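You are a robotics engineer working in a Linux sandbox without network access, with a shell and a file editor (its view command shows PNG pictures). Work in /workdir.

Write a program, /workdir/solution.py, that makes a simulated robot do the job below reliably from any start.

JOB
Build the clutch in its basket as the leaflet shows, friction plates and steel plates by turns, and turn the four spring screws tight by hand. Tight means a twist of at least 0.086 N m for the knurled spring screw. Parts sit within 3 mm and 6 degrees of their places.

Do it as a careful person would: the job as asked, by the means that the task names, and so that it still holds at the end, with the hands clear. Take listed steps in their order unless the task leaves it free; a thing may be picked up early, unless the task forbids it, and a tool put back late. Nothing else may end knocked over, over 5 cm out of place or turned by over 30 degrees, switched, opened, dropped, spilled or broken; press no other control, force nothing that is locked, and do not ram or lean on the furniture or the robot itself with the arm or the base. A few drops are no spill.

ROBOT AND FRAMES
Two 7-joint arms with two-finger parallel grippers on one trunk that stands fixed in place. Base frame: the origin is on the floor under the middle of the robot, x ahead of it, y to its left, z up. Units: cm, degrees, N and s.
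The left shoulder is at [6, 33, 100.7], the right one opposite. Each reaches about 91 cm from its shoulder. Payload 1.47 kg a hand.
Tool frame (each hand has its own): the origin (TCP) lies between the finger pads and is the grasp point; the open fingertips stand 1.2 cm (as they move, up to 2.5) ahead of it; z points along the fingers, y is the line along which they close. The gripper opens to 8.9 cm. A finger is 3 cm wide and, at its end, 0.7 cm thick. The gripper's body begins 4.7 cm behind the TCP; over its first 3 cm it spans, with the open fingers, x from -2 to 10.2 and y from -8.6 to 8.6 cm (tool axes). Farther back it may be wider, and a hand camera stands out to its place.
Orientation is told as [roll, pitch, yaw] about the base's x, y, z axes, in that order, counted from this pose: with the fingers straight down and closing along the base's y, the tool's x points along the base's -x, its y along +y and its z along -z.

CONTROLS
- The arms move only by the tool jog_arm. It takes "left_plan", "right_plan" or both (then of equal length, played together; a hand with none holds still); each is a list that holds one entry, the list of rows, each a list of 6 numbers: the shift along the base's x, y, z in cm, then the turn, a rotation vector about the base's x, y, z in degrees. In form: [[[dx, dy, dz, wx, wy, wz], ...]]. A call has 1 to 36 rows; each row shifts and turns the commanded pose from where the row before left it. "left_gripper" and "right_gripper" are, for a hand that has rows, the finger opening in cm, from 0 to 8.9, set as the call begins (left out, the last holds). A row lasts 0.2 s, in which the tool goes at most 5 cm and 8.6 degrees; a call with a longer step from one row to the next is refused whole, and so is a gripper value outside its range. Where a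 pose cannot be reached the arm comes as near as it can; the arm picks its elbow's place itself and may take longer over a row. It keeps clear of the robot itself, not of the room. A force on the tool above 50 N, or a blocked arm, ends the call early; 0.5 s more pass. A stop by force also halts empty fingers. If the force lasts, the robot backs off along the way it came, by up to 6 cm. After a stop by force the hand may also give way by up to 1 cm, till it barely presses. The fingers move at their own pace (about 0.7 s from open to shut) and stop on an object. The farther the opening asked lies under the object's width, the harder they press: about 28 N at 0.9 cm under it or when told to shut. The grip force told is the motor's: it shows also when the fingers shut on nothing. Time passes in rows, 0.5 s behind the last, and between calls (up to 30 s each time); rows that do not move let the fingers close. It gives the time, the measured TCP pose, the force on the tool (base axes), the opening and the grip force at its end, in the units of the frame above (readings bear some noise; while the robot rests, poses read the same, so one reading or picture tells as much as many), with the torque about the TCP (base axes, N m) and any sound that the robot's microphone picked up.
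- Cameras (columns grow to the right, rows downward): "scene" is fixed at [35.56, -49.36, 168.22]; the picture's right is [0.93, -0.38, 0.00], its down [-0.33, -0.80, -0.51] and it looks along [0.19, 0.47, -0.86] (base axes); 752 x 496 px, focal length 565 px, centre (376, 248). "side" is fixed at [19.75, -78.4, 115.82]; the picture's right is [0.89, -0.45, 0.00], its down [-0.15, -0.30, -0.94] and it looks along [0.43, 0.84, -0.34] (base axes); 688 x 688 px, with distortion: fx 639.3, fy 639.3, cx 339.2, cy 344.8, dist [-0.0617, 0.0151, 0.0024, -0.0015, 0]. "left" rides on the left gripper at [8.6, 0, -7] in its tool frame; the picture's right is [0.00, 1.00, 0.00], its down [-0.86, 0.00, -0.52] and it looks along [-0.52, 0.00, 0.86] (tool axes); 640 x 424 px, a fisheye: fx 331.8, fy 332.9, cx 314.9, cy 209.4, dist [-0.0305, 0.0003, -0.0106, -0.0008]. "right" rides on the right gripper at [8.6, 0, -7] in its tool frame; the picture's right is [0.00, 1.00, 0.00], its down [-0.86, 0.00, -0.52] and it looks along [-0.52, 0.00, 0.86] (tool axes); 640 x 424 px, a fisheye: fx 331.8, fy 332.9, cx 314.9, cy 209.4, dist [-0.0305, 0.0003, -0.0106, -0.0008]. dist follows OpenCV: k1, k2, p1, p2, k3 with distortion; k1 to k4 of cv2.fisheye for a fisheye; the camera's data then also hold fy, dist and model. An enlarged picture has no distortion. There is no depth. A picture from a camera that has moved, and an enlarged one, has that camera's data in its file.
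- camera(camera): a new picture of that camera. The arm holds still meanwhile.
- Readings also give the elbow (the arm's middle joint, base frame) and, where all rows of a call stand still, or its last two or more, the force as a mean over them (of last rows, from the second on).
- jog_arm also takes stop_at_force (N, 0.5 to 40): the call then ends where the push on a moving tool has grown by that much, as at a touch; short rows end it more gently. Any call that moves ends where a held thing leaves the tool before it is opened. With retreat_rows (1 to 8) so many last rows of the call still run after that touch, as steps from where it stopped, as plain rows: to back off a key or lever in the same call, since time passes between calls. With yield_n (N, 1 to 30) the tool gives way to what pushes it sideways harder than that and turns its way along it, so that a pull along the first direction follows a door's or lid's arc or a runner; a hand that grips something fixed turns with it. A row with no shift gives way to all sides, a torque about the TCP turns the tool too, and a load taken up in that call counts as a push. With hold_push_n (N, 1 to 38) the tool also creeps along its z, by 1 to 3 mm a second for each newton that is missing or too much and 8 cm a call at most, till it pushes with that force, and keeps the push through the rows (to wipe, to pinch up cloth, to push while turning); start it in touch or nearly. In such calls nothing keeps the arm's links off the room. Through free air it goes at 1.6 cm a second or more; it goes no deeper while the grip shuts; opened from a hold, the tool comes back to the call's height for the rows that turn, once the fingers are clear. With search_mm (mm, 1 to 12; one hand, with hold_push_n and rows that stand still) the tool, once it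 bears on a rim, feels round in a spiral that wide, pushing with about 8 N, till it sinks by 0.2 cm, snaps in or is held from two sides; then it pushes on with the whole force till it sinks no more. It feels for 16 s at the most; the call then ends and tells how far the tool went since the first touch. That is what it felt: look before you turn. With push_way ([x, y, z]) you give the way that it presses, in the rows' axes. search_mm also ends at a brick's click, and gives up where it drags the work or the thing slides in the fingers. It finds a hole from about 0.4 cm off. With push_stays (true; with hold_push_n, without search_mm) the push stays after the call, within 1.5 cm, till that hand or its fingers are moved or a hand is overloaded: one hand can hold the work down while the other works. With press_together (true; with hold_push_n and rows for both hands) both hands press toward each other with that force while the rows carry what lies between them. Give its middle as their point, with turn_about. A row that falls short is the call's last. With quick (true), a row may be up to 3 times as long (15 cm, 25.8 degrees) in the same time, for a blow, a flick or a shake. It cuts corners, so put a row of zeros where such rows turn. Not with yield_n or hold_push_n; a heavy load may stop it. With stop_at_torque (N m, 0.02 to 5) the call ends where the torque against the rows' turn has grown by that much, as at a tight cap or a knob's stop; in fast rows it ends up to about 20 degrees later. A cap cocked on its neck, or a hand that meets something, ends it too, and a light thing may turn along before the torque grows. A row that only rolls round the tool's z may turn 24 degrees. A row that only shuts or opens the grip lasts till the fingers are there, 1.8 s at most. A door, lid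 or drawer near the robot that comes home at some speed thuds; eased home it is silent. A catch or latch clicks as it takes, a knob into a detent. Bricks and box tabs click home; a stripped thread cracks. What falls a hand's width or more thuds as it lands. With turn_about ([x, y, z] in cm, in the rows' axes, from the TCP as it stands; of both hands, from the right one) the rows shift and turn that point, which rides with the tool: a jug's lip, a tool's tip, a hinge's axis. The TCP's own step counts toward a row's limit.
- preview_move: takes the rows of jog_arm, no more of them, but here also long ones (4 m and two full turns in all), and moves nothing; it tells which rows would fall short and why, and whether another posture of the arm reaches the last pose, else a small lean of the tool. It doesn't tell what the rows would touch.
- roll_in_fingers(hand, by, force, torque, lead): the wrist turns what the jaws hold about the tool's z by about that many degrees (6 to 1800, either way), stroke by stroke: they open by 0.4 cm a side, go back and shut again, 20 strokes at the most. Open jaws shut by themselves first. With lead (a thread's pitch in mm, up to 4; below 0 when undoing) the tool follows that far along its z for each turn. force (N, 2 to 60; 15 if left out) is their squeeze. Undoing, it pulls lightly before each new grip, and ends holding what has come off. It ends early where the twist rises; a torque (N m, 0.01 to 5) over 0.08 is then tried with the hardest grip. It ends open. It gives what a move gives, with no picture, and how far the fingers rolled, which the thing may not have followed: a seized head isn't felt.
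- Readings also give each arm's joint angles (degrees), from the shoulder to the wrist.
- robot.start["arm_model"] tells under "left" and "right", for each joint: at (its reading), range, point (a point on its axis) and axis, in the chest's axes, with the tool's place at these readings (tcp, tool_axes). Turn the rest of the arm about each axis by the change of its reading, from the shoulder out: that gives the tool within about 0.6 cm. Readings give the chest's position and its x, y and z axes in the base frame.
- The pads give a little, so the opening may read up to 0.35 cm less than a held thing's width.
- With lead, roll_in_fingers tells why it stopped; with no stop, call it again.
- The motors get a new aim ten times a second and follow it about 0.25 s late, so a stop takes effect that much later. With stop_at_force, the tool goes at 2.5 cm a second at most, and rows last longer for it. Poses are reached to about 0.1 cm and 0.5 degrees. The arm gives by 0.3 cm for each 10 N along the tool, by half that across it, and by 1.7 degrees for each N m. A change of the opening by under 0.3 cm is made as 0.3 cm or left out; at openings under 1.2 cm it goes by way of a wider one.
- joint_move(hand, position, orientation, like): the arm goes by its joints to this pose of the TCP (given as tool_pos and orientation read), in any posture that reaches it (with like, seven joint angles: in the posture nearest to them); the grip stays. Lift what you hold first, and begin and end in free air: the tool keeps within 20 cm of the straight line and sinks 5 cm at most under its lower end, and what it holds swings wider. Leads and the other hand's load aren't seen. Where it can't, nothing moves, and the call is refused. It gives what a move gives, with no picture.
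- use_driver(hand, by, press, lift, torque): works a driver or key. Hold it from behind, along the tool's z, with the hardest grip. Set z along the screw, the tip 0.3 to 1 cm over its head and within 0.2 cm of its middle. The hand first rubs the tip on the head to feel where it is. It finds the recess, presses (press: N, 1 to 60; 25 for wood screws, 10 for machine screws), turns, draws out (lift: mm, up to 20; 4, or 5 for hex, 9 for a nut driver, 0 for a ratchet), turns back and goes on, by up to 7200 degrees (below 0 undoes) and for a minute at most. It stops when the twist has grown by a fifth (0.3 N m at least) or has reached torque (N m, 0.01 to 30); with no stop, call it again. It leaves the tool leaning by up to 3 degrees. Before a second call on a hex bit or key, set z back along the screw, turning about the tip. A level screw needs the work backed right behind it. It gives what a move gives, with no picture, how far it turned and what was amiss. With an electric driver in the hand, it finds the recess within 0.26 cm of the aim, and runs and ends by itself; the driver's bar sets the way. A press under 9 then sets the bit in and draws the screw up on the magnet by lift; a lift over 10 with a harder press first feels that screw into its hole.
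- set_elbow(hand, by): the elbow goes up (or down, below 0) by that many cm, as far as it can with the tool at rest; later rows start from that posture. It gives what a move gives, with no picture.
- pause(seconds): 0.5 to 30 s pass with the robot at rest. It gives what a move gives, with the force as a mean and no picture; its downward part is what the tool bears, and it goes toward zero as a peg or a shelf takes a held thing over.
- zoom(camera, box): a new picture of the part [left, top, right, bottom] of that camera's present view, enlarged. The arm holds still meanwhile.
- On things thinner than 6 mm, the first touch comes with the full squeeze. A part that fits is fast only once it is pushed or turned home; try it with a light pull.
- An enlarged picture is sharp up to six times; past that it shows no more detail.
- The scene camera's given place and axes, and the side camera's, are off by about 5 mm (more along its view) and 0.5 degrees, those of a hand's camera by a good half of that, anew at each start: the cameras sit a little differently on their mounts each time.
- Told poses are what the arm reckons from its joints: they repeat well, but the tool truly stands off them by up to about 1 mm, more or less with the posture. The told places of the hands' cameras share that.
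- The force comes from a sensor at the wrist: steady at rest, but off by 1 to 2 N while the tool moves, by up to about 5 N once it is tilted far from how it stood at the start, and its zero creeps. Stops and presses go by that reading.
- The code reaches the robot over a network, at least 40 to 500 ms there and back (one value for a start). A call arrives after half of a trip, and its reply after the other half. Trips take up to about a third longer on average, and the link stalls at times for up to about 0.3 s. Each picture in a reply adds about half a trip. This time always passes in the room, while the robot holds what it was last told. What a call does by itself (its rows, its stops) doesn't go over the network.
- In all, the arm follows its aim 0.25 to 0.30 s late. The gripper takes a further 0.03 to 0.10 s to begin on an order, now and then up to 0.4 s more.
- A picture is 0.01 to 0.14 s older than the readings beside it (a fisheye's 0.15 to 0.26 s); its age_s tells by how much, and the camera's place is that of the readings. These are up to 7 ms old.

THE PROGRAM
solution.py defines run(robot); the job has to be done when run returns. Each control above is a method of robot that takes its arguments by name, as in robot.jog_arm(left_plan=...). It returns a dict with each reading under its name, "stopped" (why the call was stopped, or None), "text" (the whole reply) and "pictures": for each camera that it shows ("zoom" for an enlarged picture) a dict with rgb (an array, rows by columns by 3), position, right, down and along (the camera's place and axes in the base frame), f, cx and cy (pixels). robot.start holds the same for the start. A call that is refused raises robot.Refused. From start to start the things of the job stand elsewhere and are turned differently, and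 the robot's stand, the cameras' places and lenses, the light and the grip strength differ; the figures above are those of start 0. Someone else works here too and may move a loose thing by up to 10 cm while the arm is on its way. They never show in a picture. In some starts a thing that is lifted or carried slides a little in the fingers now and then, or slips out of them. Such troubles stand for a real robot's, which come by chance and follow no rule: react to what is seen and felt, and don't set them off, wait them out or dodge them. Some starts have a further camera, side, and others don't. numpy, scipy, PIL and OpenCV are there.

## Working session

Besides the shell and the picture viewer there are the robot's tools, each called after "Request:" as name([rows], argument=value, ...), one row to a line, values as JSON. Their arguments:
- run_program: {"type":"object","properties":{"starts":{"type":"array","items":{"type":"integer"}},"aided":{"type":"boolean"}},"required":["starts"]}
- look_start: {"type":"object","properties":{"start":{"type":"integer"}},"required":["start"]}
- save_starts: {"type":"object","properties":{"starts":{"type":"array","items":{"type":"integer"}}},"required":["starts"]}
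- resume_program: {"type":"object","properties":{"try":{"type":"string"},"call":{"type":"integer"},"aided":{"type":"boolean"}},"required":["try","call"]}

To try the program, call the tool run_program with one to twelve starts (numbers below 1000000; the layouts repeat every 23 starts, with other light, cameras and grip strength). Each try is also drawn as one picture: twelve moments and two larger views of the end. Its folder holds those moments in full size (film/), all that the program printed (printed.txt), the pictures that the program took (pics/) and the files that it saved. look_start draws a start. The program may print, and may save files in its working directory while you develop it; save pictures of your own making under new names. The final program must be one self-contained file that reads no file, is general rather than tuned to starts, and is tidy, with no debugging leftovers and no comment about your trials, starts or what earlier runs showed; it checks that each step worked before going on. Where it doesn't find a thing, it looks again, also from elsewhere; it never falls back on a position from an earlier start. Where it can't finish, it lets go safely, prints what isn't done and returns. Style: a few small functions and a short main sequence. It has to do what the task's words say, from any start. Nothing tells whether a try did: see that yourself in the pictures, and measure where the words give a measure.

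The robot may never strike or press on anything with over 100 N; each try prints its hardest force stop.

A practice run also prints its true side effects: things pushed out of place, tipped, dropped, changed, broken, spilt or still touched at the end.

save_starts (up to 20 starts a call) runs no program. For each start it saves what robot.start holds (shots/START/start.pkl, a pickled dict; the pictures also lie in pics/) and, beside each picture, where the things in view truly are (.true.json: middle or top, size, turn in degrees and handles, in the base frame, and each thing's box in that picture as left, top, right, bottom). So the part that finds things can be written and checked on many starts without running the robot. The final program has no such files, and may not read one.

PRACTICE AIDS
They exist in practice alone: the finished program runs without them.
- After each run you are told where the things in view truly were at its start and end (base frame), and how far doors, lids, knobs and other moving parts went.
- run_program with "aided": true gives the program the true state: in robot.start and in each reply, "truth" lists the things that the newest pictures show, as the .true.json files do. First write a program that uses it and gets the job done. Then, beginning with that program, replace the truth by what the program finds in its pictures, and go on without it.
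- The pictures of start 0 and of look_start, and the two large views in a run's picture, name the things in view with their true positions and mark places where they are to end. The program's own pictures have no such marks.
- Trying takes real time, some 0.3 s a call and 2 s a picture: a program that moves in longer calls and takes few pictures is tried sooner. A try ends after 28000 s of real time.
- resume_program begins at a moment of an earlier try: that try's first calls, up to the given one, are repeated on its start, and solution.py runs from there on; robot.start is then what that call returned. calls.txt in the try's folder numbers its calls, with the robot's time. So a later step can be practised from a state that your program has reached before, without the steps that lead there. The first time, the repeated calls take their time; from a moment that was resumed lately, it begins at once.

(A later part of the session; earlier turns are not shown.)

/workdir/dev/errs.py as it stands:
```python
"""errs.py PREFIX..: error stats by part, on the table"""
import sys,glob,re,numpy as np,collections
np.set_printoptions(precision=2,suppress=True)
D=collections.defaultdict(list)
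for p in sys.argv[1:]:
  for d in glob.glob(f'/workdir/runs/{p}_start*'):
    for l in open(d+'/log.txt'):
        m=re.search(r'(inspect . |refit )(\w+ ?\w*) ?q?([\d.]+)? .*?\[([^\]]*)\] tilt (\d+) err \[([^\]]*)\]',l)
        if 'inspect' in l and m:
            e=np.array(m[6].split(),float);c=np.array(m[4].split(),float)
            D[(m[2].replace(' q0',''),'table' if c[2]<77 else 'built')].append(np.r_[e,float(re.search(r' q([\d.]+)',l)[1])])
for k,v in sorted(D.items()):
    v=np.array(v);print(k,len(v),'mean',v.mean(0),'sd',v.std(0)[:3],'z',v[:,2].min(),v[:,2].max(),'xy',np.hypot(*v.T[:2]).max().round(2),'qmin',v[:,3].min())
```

Request:
run_program(starts=[20,10,11,12,14,15,17,18,21,22], aided=true)

```text
start 20: the program ran to its end; ended at 1129 s after 405 calls; force stops 0; side effects: none; picture: runs/028_start20/film.png
truly, at the start (base frame, cm): brown friction plate middle [29.0, 30.6, 75.5], turned -88.0 degrees; plain steel plate middle [28.3, -3.8, 75.5], turned -79.0 degrees; brown friction plate middle [28.4, 46.0, 75.5], turned -70.0 degrees; plain steel plate middle [28.3, -18.8, 75.5], turned -57.0 degrees; brown friction plate middle [45.0, 33.3, 75.5], turned -54.0 degrees; red pressure plate middle [44.4, 52.5, 76.4], turned 78.0 degrees; clutch spring middle [38.0, 0.0, 75.1], turned 154.0 degrees; clutch spring middle [47.2, -0.7, 75.1], turned 37.0 degrees; clutch spring middle [40.4, -7.3, 75.1], turned 141.0 degrees; clutch spring middle [39.4, -26.5, 75.1], turned -180.0 degrees; knurled spring screw middle [45.8, -8.7, 76.0], turned -82.0 degrees; knurled spring screw middle [59.6, -13.1, 75.0], turned 16.0 degrees; knurled spring screw middle [66.1, -12.0, 75.0], turned -53.0 degrees; knurled spring screw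 middle [54.7, -23.4, 75.0], turned -81.0 degrees; leaflet middle [63.9, 14.0, 87.3], turned -90.0 degrees; wooden plate rest middle [28.3, -11.3, 74.7], turned -90.0 degrees
truly, at the end (base frame, cm): brown friction plate middle [38.9, 14.0, 78.7], turned 0.0 degrees; plain steel plate middle [39.0, 14.0, 78.4], turned 0.0 degrees; brown friction plate middle [39.0, 14.0, 77.7], turned -90.0 degrees; plain steel plate middle [38.9, 14.0, 78.0], turned 30.0 degrees; brown friction plate middle [39.0, 14.0, 78.2], turned -45.0 degrees; red pressure plate middle [39.0, 14.0, 79.8], turned -90.0 degrees; clutch spring middle [37.1, 15.9, 80.7], turned 171.0 degrees; clutch spring middle [40.9, 15.9, 80.7], turned 54.0 degrees; clutch spring middle [37.2, 12.0, 80.7], turned 164.0 degrees; clutch spring middle [40.9, 12.1, 80.7], turned -140.0 degrees; knurled spring screw middle [40.9, 15.9, 81.6], turned -16.0 degrees; knurled spring screw middle [59.6, -13.1, 75.0], turned 16.0 degrees; knurled spring screw middle [37.1, 15.9, 82.2], turned -75.0 degrees; knurled spring screw middle [54.7, -23.4, 75.0], turned -81.0 degrees; wooden plate rest middle [46.1, 40.9, 74.7], turned -95.0 degrees; wooden plate rest middle [28.7, 38.3, 74.7], turned -88.0 degrees
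the pressure plate did not come up; looking again
The clutch is not finished: the arm fell short. The steps after that are not done.

start 10: the program ran to its end; ended at 1742 s after 491 calls; force stops 0; side effects: none; picture: runs/028_start10/film.png
truly, at the start (base frame, cm): brown friction plate middle [52.2, 28.4, 75.5], turned -102.0 degrees; plain steel plate middle [58.9, -17.7, 75.5], turned -88.0 degrees; brown friction plate middle [55.5, 43.4, 75.5], turned -84.0 degrees; plain steel plate middle [56.6, -32.5, 75.5], turned -66.0 degrees; brown friction plate middle [70.0, 23.3, 75.5], turned -54.0 degrees; red pressure plate middle [70.4, 41.6, 76.4], turned -74.0 degrees; clutch spring middle [76.2, 0.7, 75.1], turned 180.0 degrees; clutch spring middle [70.6, -20.5, 75.1], turned 168.0 degrees; clutch spring middle [67.9, -29.5, 75.1], turned -37.0 degrees; clutch spring middle [67.5, -24.4, 75.1], turned 169.0 degrees; knurled spring screw middle [75.1, -21.3, 76.0], turned -90.0 degrees; knurled spring screw middle [86.3, -21.4, 75.0], turned 74.0 degrees; knurled spring screw middle [75.1, -30.1, 76.0], turned -90.0 degrees; knurled spring screw middle [78.6, -36.2, 75.0], turned -123.0 degrees; wooden plate rest middle [57.8, -25.1, 74.7], turned -99.0 degrees; wooden plate rest middle [53.8, 35.9, 74.7], turned -102.0 degrees
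truly, at the end (base frame, cm): brown friction plate middle [64.0, 4.1, 78.2], turned -90.0 degrees; plain steel plate middle [63.9, 4.0, 78.0], turned -61.0 degrees; brown friction plate middle [64.0, 4.1, 78.6], turned -90.0 degrees; plain steel plate middle [64.0, 4.0, 78.4], turned -60.0 degrees; brown friction plate middle [64.1, 4.0, 77.7], turned -45.0 degrees; red pressure plate middle [64.0, 4.0, 79.8], turned -90.0 degrees; clutch spring middle [65.8, 5.9, 80.7], turned -172.0 degrees; clutch spring middle [65.9, 2.1, 80.7], turned -170.0 degrees; clutch spring middle [62.1, 5.9, 80.7], turned 3.0 degrees; clutch spring middle [62.1, 2.1, 80.7], turned -165.0 degrees; knurled spring screw middle [62.1, 5.9, 81.6], turned -63.0 degrees; knurled spring screw middle [65.9, 2.1, 81.6], turned -154.0 degrees; knurled spring screw middle [65.9, 5.9, 81.6], turned -59.0 degrees; knurled spring screw middle [62.1, 2.1, 81.6], turned -125.0 degrees; wooden plate rest middle [53.8, 35.9, 74.7], turned -102.0 degrees; wooden plate rest middle [57.8, -25.1, 74.7], turned -99.0 degrees
The clutch is built and its four screws are tight.

start 11: the program ran to its end; ended at 1697 s after 495 calls; force stops 0; side effects: none; picture: runs/028_start11/film.png
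truly, at the start (base frame, cm): brown friction plate middle [48.5, 34.0, 75.5], turned -108.0 degrees; plain steel plate middle [53.2, -10.0, 75.5], turned -90.0 degrees; brown friction plate middle [53.2, 48.7, 75.5], turned -90.0 degrees; plain steel plate middle [50.4, -24.8, 75.5], turned -68.0 degrees; brown friction plate middle [63.2, 29.2, 75.5], turned -72.0 degrees; red pressure plate middle [64.7, 48.4, 76.0], turned 177.0 degrees; clutch spring middle [63.1, -5.8, 75.1], turned -37.0 degrees; clutch spring middle [64.9, -14.7, 75.1], turned -97.0 degrees; clutch spring middle [63.0, -24.1, 75.1], turned -76.0 degrees; clutch spring middle [63.0, -36.7, 75.1], turned -63.0 degrees; knurled spring screw middle [70.1, -4.4, 75.0], turned 127.0 degrees; knurled spring screw middle [78.0, -17.6, 75.0], turned -6.0 degrees; knurled spring screw middle [69.5, -20.2, 76.0], turned -90.0 degrees; knurled spring screw middle [77.3, -25.5, 75.0], turned -34.0 degrees; wooden plate rest middle [51.8, -17.4, 74.7], turned -101.0 degrees; drilled screw block middle [69.5, -18.0, 75.1], turned -90.0 degrees
truly, at the end (base frame, cm): brown friction plate middle [59.0, 9.0, 78.6], turned -90.0 degrees; plain steel plate middle [59.0, 9.0, 78.0], turned -60.0 degrees; brown friction plate middle [59.0, 9.0, 77.7], turned -89.0 degrees; plain steel plate middle [59.0, 8.9, 78.4], turned -60.0 degrees; brown friction plate middle [59.0, 9.0, 78.2], turned -45.0 degrees; red pressure plate middle [59.0, 9.0, 79.8], turned 90.0 degrees; clutch spring middle [57.1, 10.8, 80.7], turned -25.0 degrees; clutch spring middle [57.0, 7.1, 80.7], turned -77.0 degrees; clutch spring middle [60.9, 7.1, 80.7], turned -45.0 degrees; clutch spring middle [60.9, 10.9, 80.7], turned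 -16.0 degrees; knurled spring screw middle [57.1, 10.9, 81.6], turned -48.0 degrees; knurled spring screw middle [60.9, 7.1, 81.6], turned 106.0 degrees; knurled spring screw middle [60.9, 10.9, 81.6], turned -36.0 degrees; knurled spring screw middle [57.1, 7.1, 81.6], turned -89.0 degrees; wooden plate rest middle [50.9, 41.3, 74.7], turned -108.0 degrees; wooden plate rest middle [65.6, 36.4, 74.7], turned -108.0 degrees
The clutch is built and its four screws are tight.

start 12: the program ran to its end; ended at 1853 s after 530 calls; force stops 0; side effects: none; picture: runs/028_start12/film.png
truly, at the start (base frame, cm): brown friction plate middle [48.8, 39.4, 75.5], turned -100.0 degrees; plain steel plate middle [48.1, -3.1, 75.5], turned -75.0 degrees; brown friction plate middle [51.5, 54.6, 75.5], turned -82.0 degrees; plain steel plate middle [49.2, -18.0, 75.5], turned -53.0 degrees; brown friction plate middle [64.1, 36.7, 75.5], turned -64.0 degrees; red pressure plate middle [61.1, 61.9, 75.8], turned -32.0 degrees; clutch spring middle [60.3, -9.7, 75.1], turned 161.0 degrees; clutch spring middle [64.3, -11.8, 75.1], turned 78.0 degrees; clutch spring middle [64.3, -5.2, 75.1], turned -70.0 degrees; clutch spring middle [74.4, -22.6, 75.1], turned -17.0 degrees; knurled spring screw middle [62.8, -0.1, 75.0], turned -69.0 degrees; knurled spring screw middle [77.7, -11.0, 75.0], turned 84.0 degrees; knurled spring screw middle [79.4, -16.3, 75.0], turned -26.0 degrees; knurled spring screw middle [81.0, -26.5, 75.0], turned 42.0 degrees; wooden plate rest middle [48.6, -10.5, 74.7], turned -86.0 degrees; drilled screw block middle [69.5, -13.0, 75.1], turned -90.0 degrees
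truly, at the end (base frame, cm): brown friction plate middle [59.0, 14.0, 78.6], turned -90.0 degrees; plain steel plate middle [59.0, 14.0, 78.4], turned -60.0 degrees; brown friction plate middle [59.0, 13.9, 78.2], turned -90.0 degrees; plain steel plate middle [59.0, 13.9, 78.0], turned -60.0 degrees; brown friction plate middle [59.1, 14.0, 77.7], turned -45.0 degrees; red pressure plate middle [59.0, 13.9, 79.8], turned -91.0 degrees; clutch spring middle [61.0, 12.1, 80.7], turned -177.0 degrees; clutch spring middle [57.2, 12.1, 80.7], turned 87.0 degrees; clutch spring middle [57.1, 15.9, 80.7], turned -55.0 degrees; clutch spring middle [60.9, 15.9, 80.7], turned 19.0 degrees; knurled spring screw middle [57.1, 15.9, 81.6], turned -141.0 degrees; knurled spring screw middle [60.9, 12.1, 81.6], turned -15.0 degrees; knurled spring screw middle [60.9, 15.9, 81.6], turned -61.0 degrees; knurled spring screw middle [57.1, 12.1, 81.6], turned 72.0 degrees; wooden plate rest middle [50.2, 47.0, 74.7], turned -100.0 degrees; wooden plate rest middle [65.5, 44.2, 74.7], turned -100.0 degrees
the screw did not come up; looking again
The clutch is built and its four screws are tight.

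start 14: the program ran to its end; ended at 2087 s after 561 calls; force stops 0; side effects: none; picture: runs/028_start14/film.png
truly, at the start (base frame, cm): brown friction plate middle [52.2, 23.5, 75.5], turned -91.0 degrees; plain steel plate middle [58.3, -17.4, 75.5], turned -92.0 degrees; brown friction plate middle [52.3, 38.9, 75.5], turned -73.0 degrees; plain steel plate middle [54.9, -32.0, 75.5], turned -70.0 degrees; brown friction plate middle [70.0, 23.3, 75.5], turned -54.0 degrees; red pressure plate middle [69.3, 34.7, 76.4], turned 2.0 degrees; clutch spring middle [69.2, -12.0, 75.1], turned -96.0 degrees; clutch spring middle [67.7, -19.2, 75.1], turned 140.0 degrees; clutch spring middle [69.1, -24.0, 75.1], turned -97.0 degrees; clutch spring middle [67.4, -31.2, 75.1], turned -1.0 degrees; knurled spring screw middle [75.2, -9.4, 75.0], turned -104.0 degrees; knurled spring screw middle [74.5, -20.8, 76.0], turned -90.0 degrees; knurled spring screw middle [83.3, -23.6, 75.0], turned -65.0 degrees; knurled spring screw middle [73.5, -36.2, 75.0], turned -85.0 degrees; wooden plate rest middle [56.6, -24.7, 74.7], turned -103.0 degrees
truly, at the end (base frame, cm): brown friction plate middle [64.0, 4.0, 78.6], turned -90.0 degrees; plain steel plate middle [63.9, 4.0, 78.0], turned -60.0 degrees; brown friction plate middle [64.1, 3.9, 77.7], turned -90.0 degrees; plain steel plate middle [64.0, 4.1, 78.4], turned -60.0 degrees; brown friction plate middle [64.0, 4.0, 78.2], turned -45.0 degrees; red pressure plate middle [64.0, 4.0, 79.8], turned 91.0 degrees; clutch spring middle [65.8, 5.9, 80.7], turned -83.0 degrees; clutch spring middle [65.9, 2.1, 80.7], turned 154.0 degrees; clutch spring middle [62.1, 2.1, 80.7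], turned -73.0 degrees; clutch spring middle [62.1, 5.9, 80.7], turned 24.0 degrees; knurled spring screw middle [62.1, 5.9, 81.6], turned 99.0 degrees; knurled spring screw middle [65.9, 5.9, 81.6], turned -46.0 degrees; knurled spring screw middle [65.9, 2.1, 81.6], turned 161.0 degrees; knurled spring screw middle [62.1, 2.1, 81.6], turned -83.0 degrees; wooden plate rest middle [52.2, 31.2, 74.7], turned -91.0 degrees; wooden plate rest middle [56.6, -24.7, 74.7], turned -103.0 degrees
the arm was stopped on its way; looking again
the screw did not come up; looking again
The clutch is built and its four screws are tight.

start 15: the program ran to its end; ended at 1846 s after 508 calls; force stops 0; side effects: none; picture: runs/028_start15/film.png
truly, at the start (base frame, cm): brown friction plate middle [45.5, 30.6, 75.5], turned -90.0 degrees; plain steel plate middle [43.1, -9.9, 75.5], turned -74.0 degrees; brown friction plate middle [45.5, 46.0, 75.5], turned -72.0 degrees; plain steel plate middle [44.3, -24.8, 75.5], turned -52.0 degrees; brown friction plate middle [60.0, 28.3, 75.5], turned -54.0 degrees; red pressure plate middle [62.7, 41.0, 76.4], turned -47.0 degrees; clutch spring middle [55.9, -8.5, 75.1], turned -115.0 degrees; clutch spring middle [54.0, -13.6, 75.1], turned 16.0 degrees; clutch spring middle [59.8, -17.0, 75.1], turned -121.0 degrees; clutch spring middle [74.5, -28.9, 75.1], turned 112.0 degrees; knurled spring screw middle [66.0, -2.0, 75.0], turned -106.0 degrees; knurled spring screw middle [64.5, -15.8, 76.0], turned -90.0 degrees; knurled spring screw middle [64.5, -20.2, 76.0], turned -90.0 degrees; knurled spring screw middle [80.6, -18.4, 75.0], turned 104.0 degrees; wooden plate rest middle [43.7, -17.4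, 74.7], turned -85.0 degrees; leaflet middle [78.9, 9.0, 87.3], turned -90.0 degrees
truly, at the end (base frame, cm): brown friction plate middle [54.0, 8.9, 78.6], turned -90.0 degrees; plain steel plate middle [54.0, 9.0, 78.4], turned -60.0 degrees; brown friction plate middle [54.0, 9.0, 78.2], turned -90.0 degrees; plain steel plate middle [54.0, 8.9, 78.0], turned -58.0 degrees; brown friction plate middle [54.0, 8.9, 77.7], turned -45.0 degrees; red pressure plate middle [54.0, 9.0, 79.8], turned -90.0 degrees; clutch spring middle [52.2, 10.9, 80.7], turned -98.0 degrees; clutch spring middle [52.1, 7.1, 80.7], turned 32.0 degrees; clutch spring middle [55.9, 7.1, 80.7], turned -98.0 degrees; clutch spring middle [55.9, 10.9, 80.7], turned 144.0 degrees; knurled spring screw middle [55.9, 7.1, 81.6], turned -15.0 degrees; knurled spring screw middle [55.9, 10.9, 81.6], turned -18.0 degrees; knurled spring screw middle [52.1, 10.9, 81.6], turned -21.0 degrees; knurled spring screw middle [52.1, 7.1, 81.6], turned 15.0 degrees; wooden plate rest middle [45.5, 38.3, 74.7], turned -90.0 degrees; wooden plate rest middle [60.0, 36.0, 74.7], turned -90.0 degrees
The clutch is built and its four screws are tight.

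start 17: the program ran to its end; ended at 1775 s after 493 calls; force stops 0; side effects: none; picture: runs/028_start17/film.png
truly, at the start (base frame, cm): brown friction plate middle [44.7, 23.0, 75.5], turned -96.0 degrees; plain steel plate middle [43.6, -20.0, 75.5], turned -81.0 degrees; brown friction plate middle [46.4, 38.3, 75.5], turned -78.0 degrees; plain steel plate middle [43.0, -35.0, 75.5], turned -59.0 degrees; brown friction plate middle [60.1, 21.2, 75.5], turned -60.0 degrees; red pressure plate middle [57.8, 46.5, 75.8], turned 123.0 degrees; clutch spring middle [56.3, -16.5, 75.1], turned -76.0 degrees; clutch spring middle [53.6, -26.5, 75.1], turned -105.0 degrees; clutch spring middle [58.5, -26.3, 75.1], turned 149.0 degrees; clutch spring middle [59.9, -38.8, 75.1], turned -14.0 degrees; knurled spring screw middle [65.7, -18.9, 76.0], turned -90.0 degrees; knurled spring screw middle [65.7, -23.3, 76.0], turned -90.0 degrees; knurled spring screw middle [76.3, -27.7, 75.0], turned -8.0 degrees; knurled spring screw middle [72.0, -34.8, 75.0], turned 53.0 degrees; wooden plate rest middle [43.3, -27.5, 74.7], turned -92.0 degrees; wooden plate rest middle [45.5, 30.6, 74.7], turned -96.0 degrees
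truly, at the end (base frame, cm): brown friction plate middle [54.0, -1.1, 78.2], turned -90.0 degrees; plain steel plate middle [54.0, -0.9, 78.0], turned -60.0 degrees; brown friction plate middle [54.1, -1.1, 78.6], turned -90.0 degrees; plain steel plate middle [54.0, -1.1, 78.4], turned -60.0 degrees; brown friction plate middle [53.9, -1.0, 77.7], turned -135.0 degrees; red pressure plate middle [54.0, -1.1, 79.8], turned 90.0 degrees; clutch spring middle [52.1, 0.9, 80.7], turned -59.0 degrees; clutch spring middle [52.0, -2.9, 80.7], turned -63.0 degrees; clutch spring middle [55.9, -2.9, 80.7], turned 170.0 degrees; clutch spring middle [55.9, 0.9, 80.7], turned 21.0 degrees; knurled spring screw middle [52.1, 0.9, 81.6], turned -106.0 degrees; knurled spring screw middle [55.9, 0.9, 81.6], turned -48.0 degrees; knurled spring screw middle [55.9, -2.9, 81.6], turned -102.0 degrees; knurled spring screw middle [52.1, -2.9, 81.6], turned -85.0 degrees; wooden plate rest middle [45.5, 30.6, 74.7], turned -96.0 degrees; wooden plate rest middle [43.3, -27.5, 74.7], turned -92.0 degrees
the spring has been moved; looking again
The clutch is built and its four screws are tight.

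start 18: the program ran to its end; ended at 1702 s after 473 calls; force stops 0; side effects: none; picture: runs/028_start18/film.png
truly, at the start (base frame, cm): brown friction plate middle [47.7, 31.1, 75.5], turned -98.0 degrees; plain steel plate middle [53.0, -9.3, 75.5], turned -82.0 degrees; brown friction plate middle [49.7, 46.4, 75.5], turned -80.0 degrees; plain steel plate middle [52.1, -24.3, 75.5], turned -60.0 degrees; brown friction plate middle [65.0, 33.3, 75.5], turned -54.0 degrees; red pressure plate middle [65.4, 50.1, 76.4], turned 95.0 degrees; clutch spring middle [63.0, -5.4, 75.1], turned 161.0 degrees; clutch spring middle [63.6, -9.8, 75.1], turned -151.0 degrees; clutch spring middle [75.4, -15.6, 75.1], turned -79.0 degrees; clutch spring middle [75.3, -29.4, 75.1], turned 169.0 degrees; knurled spring screw middle [66.4, 0.9, 75.0], turned -167.0 degrees; knurled spring screw middle [80.5, -14.5, 75.0], turned 71.0 degrees; knurled spring screw middle [63.7, -23.8, 75.0], turned 138.0 degrees; knurled spring screw middle [75.5, -22.2, 75.0], turned 133.0 degrees; wooden plate rest middle [52.6, -16.8, 74.7], turned -93.0 degrees; wooden plate rest middle [48.7, 38.7, 74.7], turned -98.0 degrees
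truly, at the end (base frame, cm): brown friction plate middle [58.9, 14.0, 78.6], turned -90.0 degrees; plain steel plate middle [59.0, 14.0, 78.4], turned -61.0 degrees; brown friction plate middle [59.0, 14.0, 77.7], turned -90.0 degrees; plain steel plate middle [59.0, 14.0, 78.0], turned -60.0 degrees; brown friction plate middle [59.0, 14.0, 78.2], turned -45.0 degrees; red pressure plate middle [59.0, 13.9, 79.8], turned 0.0 degrees; clutch spring middle [60.9, 12.1, 80.7], turned 176.0 degrees; clutch spring middle [57.1, 12.1, 80.7], turned -130.0 degrees; clutch spring middle [57.0, 15.9, 80.7], turned -60.0 degrees; clutch spring middle [60.9, 15.9, 80.7], turned -157.0 degrees; knurled spring screw middle [57.1, 12.1, 81.6], turned -47.0 degrees; knurled spring screw middle [57.1, 15.9, 81.6], turned -109.0 degrees; knurled spring screw middle [60.9, 15.9, 81.6], turned -70.0 degrees; knurled spring screw middle [60.9, 12.1, 81.6], turned -41.0 degrees; wooden plate rest middle [48.7, 38.7, 74.7], turned -98.0 degrees; wooden plate rest middle [65.0, 41.0, 74.7], turned -90.0 degrees
The clutch is built and its four screws are tight.

start 21: the program ran to its end; ended at 1758 s after 537 calls; force stops 0; side effects: none; picture: runs/028_start21/film.png
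truly, at the start (base frame, cm): brown friction plate middle [46.8, 32.2, 75.5], turned -98.0 degrees; plain steel plate middle [48.4, -5.5, 75.5], turned -81.0 degrees; brown friction plate middle [48.8, 47.4, 75.5], turned -80.0 degrees; plain steel plate middle [47.8, -20.5, 75.5], turned -59.0 degrees; brown friction plate middle [65.0, 33.3, 75.5], turned -54.0 degrees; red pressure plate middle [65.8, 51.7, 76.4], turned 165.0 degrees; clutch spring middle [59.4, -8.4, 75.1], turned -87.0 degrees; clutch spring middle [58.3, -0.5, 75.1], turned 150.0 degrees; clutch spring middle [63.1, -16.8, 75.1], turned -14.0 degrees; clutch spring middle [64.2, -29.1, 75.1], turned 173.0 degrees; knurled spring screw middle [69.6, -0.9, 75.0], turned 25.0 degrees; knurled spring screw middle [69.5, -10.8, 76.0], turned -90.0 degrees; knurled spring screw middle [65.2, -23.5, 75.0], turned -77.0 degrees; knurled spring screw middle [77.3, -15.2, 75.0], turned -129.0 degrees; wooden plate rest middle [48.1, -13.0, 74.7], turned -92.0 degrees; drilled screw block middle [69.5, -13.0, 75.1], turned -90.0 degrees
truly, at the end (base frame, cm): brown friction plate middle [59.0, 13.9, 78.6], turned -90.0 degrees; plain steel plate middle [59.0, 14.0, 78.4], turned -61.0 degrees; brown friction plate middle [59.0, 14.0, 78.2], turned -90.0 degrees; plain steel plate middle [59.1, 14.0, 78.0], turned 121.0 degrees; brown friction plate middle [59.1, 14.0, 77.7], turned -45.0 degrees; red pressure plate middle [58.9, 14.0, 79.8], turned 90.0 degrees; clutch spring middle [61.0, 12.1, 80.7], turned -101.0 degrees; clutch spring middle [61.0, 15.9, 80.7], turned 159.0 degrees; clutch spring middle [57.2, 12.1, 80.7], turned 8.0 degrees; clutch spring middle [57.2, 15.9, 80.7],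 turned -150.0 degrees; knurled spring screw middle [60.9, 12.1, 81.6], turned -63.0 degrees; knurled spring screw middle [60.9, 15.9, 81.6], turned -30.0 degrees; knurled spring screw middle [57.1, 12.1, 81.6], turned -33.0 degrees; knurled spring screw middle [57.1, 15.9, 81.6], turned -171.0 degrees; wooden plate rest middle [47.8, 39.8, 74.7], turned -98.0 degrees; wooden plate rest middle [65.0, 41.0, 74.7], turned -90.0 degrees
the steel plate is not in the hand as it should be; looking again
the grip on the spring is 0.69 cm wide; looking again
The clutch is built and its four screws are tight.

start 22: the program ran to its end; ended at 2490 s after 921 calls; force stops 0; side effects: none; picture: runs/028_start22/film.png
truly, at the start (base frame, cm): brown friction plate middle [48.9, 31.9, 75.5], turned -87.0 degrees; plain steel plate middle [46.7, -7.2, 75.5], turned -76.0 degrees; brown friction plate middle [48.2, 47.3, 75.5], turned -69.0 degrees; plain steel plate middle [47.5, -22.2, 75.5], turned -54.0 degrees; brown friction plate middle [65.0, 33.3, 75.5], turned -54.0 degrees; red pressure plate middle [65.4, 57.4, 75.9], turned 14.0 degrees; clutch spring middle [60.9, -1.1, 75.1], turned -123.0 degrees; clutch spring middle [64.1, -11.6, 75.1], turned -19.0 degrees; clutch spring middle [61.1, -6.9, 75.1], turned -61.0 degrees; clutch spring middle [61.7, -20.0, 75.1], turned 56.0 degrees; knurled spring screw middle [70.2, -0.6, 75.0], turned -3.0 degrees; knurled spring screw middle [83.4, -12.0, 75.0], turned -10.0 degrees; knurled spring screw middle [76.0, -13.5, 75.0], turned -29.0 degrees; knurled spring screw middle [76.0, -22.6, 75.0], turned -26.0 degrees; wooden plate rest middle [48.6, 39.6, 74.7], turned -87.0 degrees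; wooden plate rest middle [47.1, -14.7, 74.7], turned -87.0 degrees
truly, at the end (base frame, cm): brown friction plate middle [59.0, 14.1, 78.6], turned -90.0 degrees; plain steel plate middle [58.9, 14.0, 78.4], turned -61.0 degrees; brown friction plate middle [59.1, 14.0, 78.2], turned -90.0 degrees; plain steel plate middle [58.9, 14.0, 78.0], turned -61.0 degrees; brown friction plate middle [59.1, 14.0, 77.7], turned -45.0 degrees; red pressure plate middle [59.0, 14.1, 79.8], turned -90.0 degrees; clutch spring middle [61.0, 15.9, 80.7], turned -95.0 degrees; clutch spring middle [57.1, 12.0, 80.7], turned 6.0 degrees; clutch spring middle [73.7, 7.0, 74.9], turned -150.0 degrees; clutch spring middle [57.1, 16.0, 80.7], turned 44.0 degrees; knurled spring screw middle [60.9, 15.9, 81.6], turned -46.0 degrees; knurled spring screw middle [83.7, -11.2, 75.0], turned 78.0 degrees; knurled spring screw middle [60.9, 12.1, 81.6], turned -95.0 degrees; knurled spring screw middle [57.1, 15.9, 81.6], turned 46.0 degrees; wooden plate rest middle [48.6, 39.6, 74.7], turned -87.0 degrees; wooden plate rest middle [65.0, 41.1, 74.7], turned -90.0 degrees
the arm was stopped on its way; looking again
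no screw is to be seen where it can be gripped; looking again
no screw is to be seen where it can be gripped; looking again
no screw is to be seen where it can be gripped; looking again
the grip on the screw is 1.1 cm wide; looking again
no screw is to be seen where it can be gripped; looking again
no screw is to be seen where it can be gripped; looking again
no screw is to be seen where it can be gripped; looking again
no screw is to be seen where it can be gripped; looking again
no screw is to be seen where it can be gripped; looking again
no screw is to be seen where it can be gripped; looking again
no screw is to be seen where it can be gripped; looking again
no screw is to be seen where it can be gripped; looking again
The clutch is not finished: a screw is not in its place. The steps after that are not done.
```

```bash
cd /workdir && dev/py dev/summ.py 028 12 170; dev/py dev/errs.py 028
```

```text
== 028_start10 {'plan': 18, 'none': 0} [490 1735s] in
[26 75s]   swing miss r [-0.05  0.03 -0.15  0.21 -0.18 -0.03] [ 41.  30. -10.  91.   7.  46. 106.]
[405 1204s]   lower off 0.34 F [-2.9 -0.9 -4.2] j [ 64.  60. -18.  81. -83.  74. 139.]
[406 1221s]    jog_arm ['the right tool went since the first touch: [-0.02, -0.16, -0.03]']
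[466 1529s]   lower off 0.46 F [-0.5 -3.1  3.1] j [  -4.   60.   18.   80.   76.   81. -138.]
[467 1532s]    jog_arm ['the right tool went since the first touch: [0.02, -0.08, -0.56]', 'stopped in row 5 (right hand): it sank and bears again, or is held from two si
== 028_start11 {'plan': 18, 'none': 0} [494 1692s] in
[413 1175s]   lower off 0.41 F [ 0.   0.4 -1.6] j [ 64.  62.  -8.  76. -85.  86. 137.]
[414 1192s]    jog_arm ['the right tool went since the first touch: [-0.06, -0.06, 0.01]']
== 028_start12 {'plan': 19, 'none': 3} [529 1847s] in
[140 332s]   lower off 1.78 F [ 0.  -0.5 -0.1] j [ 35.  53.  12.  63. -14.  60.  35.]
[175 413s]   lower off 0.26 F [-0.5  0.3  1.2] j [  6.  30.  16. 105. -11.  47.  28.]
[197 454s]   refit q0.83 s0.79 moved [-0.    0.05  0.04 -0.18 -0.58  0.01] [61.16 61.76 80.23] tilt 8 err [ 0.16 -0.14 -0.07] true tilt 8
[218 500s] inspect r spring q0.74 s0.64 [ 74.45 -22.81  75.09] tilt 0 err [ 0.05 -0.21 -0.01] true tilt 0 0.5s
[220 505s]   reach_for q0.92 s0.97 [ 74.45 -22.81  75.09] tilt 0 err [ 0.05 -0.21 -0.01] true tilt 0 out [0. 0. 0.]
[325 740s]   lower off 0.45 F [ 0.1 -5.2  1. ] j [  14.   65.   12.   71.   89.   76. -136.]
[326 743s]    jog_arm ['the right tool went since the first touch: [0.03, -0.16, -0.54]', 'stopped in row 5 (right hand): it sank and bears again, or is held from two sid
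[399 1210s] inspect r screw q0.74 s0.82 [ 77.74 -11.22  74.95] tilt 98 err [ 0.04 -0.22 -0.05] true tilt 98 1.1s
[403 1224s]   reach_for q0.94 s1.00 [ 77.74 -11.22  74.99] tilt 98 err [ 0.04 -0.22 -0.01] true tilt 98 out [0. 0. 0.]
[410 1248s]   lower off 0.28 F [ 0.3 -0.2  0.9] j [ -9.  33.  18. 106. -13.  51. -82.]
[459 1514s] inspect r screw q0.75 s0.79 [ 81.   -26.81  75.03] tilt 98 err [-0.   -0.31  0.03] true tilt 98 1.2s
[461 1521s]   reach_for q0.65 s1.00 [ 81.   -26.81  75.18] tilt 98 err [-0.   -0.31  0.18] true tilt 98 out [0. 0. 0.]
== 028_start14 {'plan': 22, 'none': 3} [560 2079s] in
[108 289s]   lower off 0.26 F [-1.8  0.4  3.4] j [28. 45. -1. 79.  1. 57. 35.]
[191 492s]    jog_arm ['stopped in row 8 (left hand): the held thing left the tool']
[191 492s] swing TROUBLE the arm was stopped on its way
[191 492s] place TROUBLE the arm was stopped on its way
[391 1153s]    jog_arm ['stopped in row 5 (right hand): the held thing left the tool']
[391 1153s] pick TROUBLE the screw did not come up
== 028_start15 {'plan': 19, 'none': 2} [506 1836s] in

== 028_start17 {'plan': 17, 'none': 1} [492 1767s] in
[286 653s] reach_for TROUBLE the spring has been moved
== 028_start18 {'plan': 16, 'none': 0} [472 1696s] in
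[55 139s]   lower off 0.54 F [ 0.  -0.2  0.5] j [ 14.  30.   6. 102.  -4.  50.   8.]
[62 152s] inspect l friction plate q0.82 s0.71 [58.99 14.2  77.62] tilt 0 err [-0.01  0.2  -0.08] true tilt 0 0.9s
[170 385s] inspect l friction plate q0.88 s0.75 [58.99 14.2  78.55] tilt 1 err [ 0.09  0.2  -0.05] true tilt 0 0.9s
[196 439s] inspect l pressure plate q0.89 s1.00 [59.01 14.12 79.72] tilt 1 err [ 0.01  0.22 -0.08] true tilt 0 1.1s
[245 552s] inspect r spring q0.75 s0.51 [57.06 15.89 80.27] tilt 17 err [ 0.06 -0.01 -0.43] true tilt 0 0.7s
[406 1243s]   lower off 0.35 F [0.3 0.4 1.5] j [  16.   62.    3.   75.   94.   83. -137.]
[407 1248s]    jog_arm ['the right tool went since the first touch: [0.02, -0.04, -0.49]', 'stopped in row 5 (right hand): it sank and bears again, or is held from two si
[449 1497s]   lower off 0.42 F [0.1 1.1 1.1] j [  14.   64.    7.   72.   83.   88. -135.]
[450 1501s]    jog_arm ['the right tool went since the first touch: [0.09, -0.13, -0.58]', 'stopped in row 5 (right hand): it sank and bears again, or is held from two si
== 028_start20 {'plan': 14, 'none': 1} [403 1119s] sw
[197 498s]    jog_arm ['stopped in row 9 (left hand): the held thing left the tool']
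[197 498s] pick TROUBLE the pressure plate did not come up
[391 1098s]   lower off 0.29 F [ 3.2 -0.2 -1. ] j [ 157.  -77. -115.  110.   36.   44. -131.]
[401 1117s]    jog_arm ['right hand out of reach, approached as far as the arm can: row 2 (row 2: joint 1 at its end (1 is at the shoulder); short by 0.5 cm and 2.0 degre
[403 1119s]    jog_arm ['right hand out of reach, approached as far as the arm can: row 1 (row 1: joint 1 at its end (1 is at the shoulder); short by 0.9 cm and 7.0 degre
[403 1119s] swing TROUBLE the arm fell short
MOVED 206 wooden plate rest [ 1.1 -0.1  0. ]
== 028_start21 {'plan': 20, 'none': 2} [536 1752s] in
[78 177s] refit TROUBLE the steel plate is not in the hand as it should be
[78 177s] place TROUBLE the steel plate is not in the hand as it should be
[207 440s]   refit q0.90 s0.83 moved [ 0.04 -0.01  0.03 -0.45 -0.81  0.81] [65.71 51.88 80.81] tilt 7 err [-0.09  0.18 -0.09] true tilt 5
[282 594s] pick TROUBLE the grip on the spring is 0.69 cm wide
== 028_start22 {'plan': 43, 'none': 22} [920 2486s] ch
[334 720s]   lower off 2.33 F [-0.2  1.1 -1.1] j [  12.   63.   16.   72.   86.   73. -134.]
[335 728s]    jog_arm ['the right tool went since the first touch: [-0.23, 0.29, -0.62]', 'stopped in row 5 (right hand): it sank and bears again, or is held from two sid
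[380 981s]    jog_arm ['stopped in row 14 (right hand): the held thing left the tool']
[380 981s] swing TROUBLE the arm was stopped on its way
[380 981s] place TROUBLE the arm was stopped on its way
[473 1348s]   lower off 0.36 F [-0.4  0.2 -2. ] j [  15.   61.    5.   76.   92.   81. -138.]
[474 1353s]    jog_arm ['the right tool went since the first touch: [0.02, -0.06, -0.48]', 'stopped in row 5 (right hand): it sank and bears again, or is held from two si
[527 1621s] choose TROUBLE no screw is to be seen where it can be gripped
[564 1702s] choose TROUBLE no screw is to be seen where it can be gripped
[594 1769s] choose TROUBLE no screw is to be seen where it can be gripped
[625 1841s] pick TROUBLE the grip on the screw is 1.1 cm wide
[663 1926s] choose TROUBLE no screw is to be seen where it can be gripped
('friction plate', 'built') 30 mean [-0.    0.    0.04  0.85] sd [0.04 0.09 0.05] z -0.08 0.16 xy 0.22 qmin 0.75
('friction plate', 'table') 31 mean [-0.01  0.    0.04  0.96] sd [0.05 0.07 0.05] z -0.08 0.17 xy 0.17 qmin 0.89
('pressure plate', 'built') 10 mean [-0.01  0.02  0.02  0.93] sd [0.04 0.1  0.05] z -0.08 0.12 xy 0.22 qmin 0.89
('pressure plate', 'table') 12 mean [-0.   -0.   -0.04  0.99] sd [0.06 0.08 0.05] z -0.12 0.04 xy 0.2 qmin 0.97
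('screw', 'built') 73 mean [ 0.01 -0.01 -0.02  0.74] sd [0.05 0.07 0.08] z -0.2 0.18 xy 0.19 qmin 0.62
('screw', 'table') 70 mean [-0.   -0.    0.02  0.76] sd [0.05 0.08 0.1 ] z -0.15 0.35 xy 0.31 qmin 0.66
('spring', 'built') 40 mean [0.02 0.   0.14 0.76] sd [0.06 0.07 0.13] z -0.43 0.33 xy 0.19 qmin 0.69
('spring', 'table') 42 mean [ 0.01 -0.02  0.03  0.71] sd [0.06 0.08 0.1 ] z -0.13 0.26 xy 0.22 qmin 0.62
('steel plate', 'built') 20 mean [0.01 0.01 0.02 0.89] sd [0.05 0.06 0.08] z -0.16 0.21 xy 0.12 qmin 0.74
('steel plate', 'table') 21 mean [ 0.01 -0.   -0.05  0.99] sd [0.04 0.05 0.08] z -0.17 0.17 xy 0.16 qmin 0.95
```

```bash
cd /workdir; ls; wc -l src/*.py; ls runs | tail -30
```

```text
__pycache__
dev
keep
pics
runs
shots
solution.py
src
start0
   94 src/a_head.py
  130 src/b_hand.py
   68 src/c_view.py
   84 src/d_fit.py
  179 src/e_parts.py
   62 src/f_basket.py
  141 src/g_motion.py
   85 src/h_search.py
  220 src/i_handle.py
  117 src/j_main.py
 1180 total
022_start20
022_start3
022_start7
023_start1
024_start7
025_start7
026_start13
026_start16
026_start19
026_start2
026_start20
026_start4
027_start10
027_start16
027_start2
027_start20
027_start5
027_start6
027_start8
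027_start9
028_start10
028_start11
028_start12
028_start14
028_start15
028_start17
028_start18
028_start20
028_start21
028_start22
```

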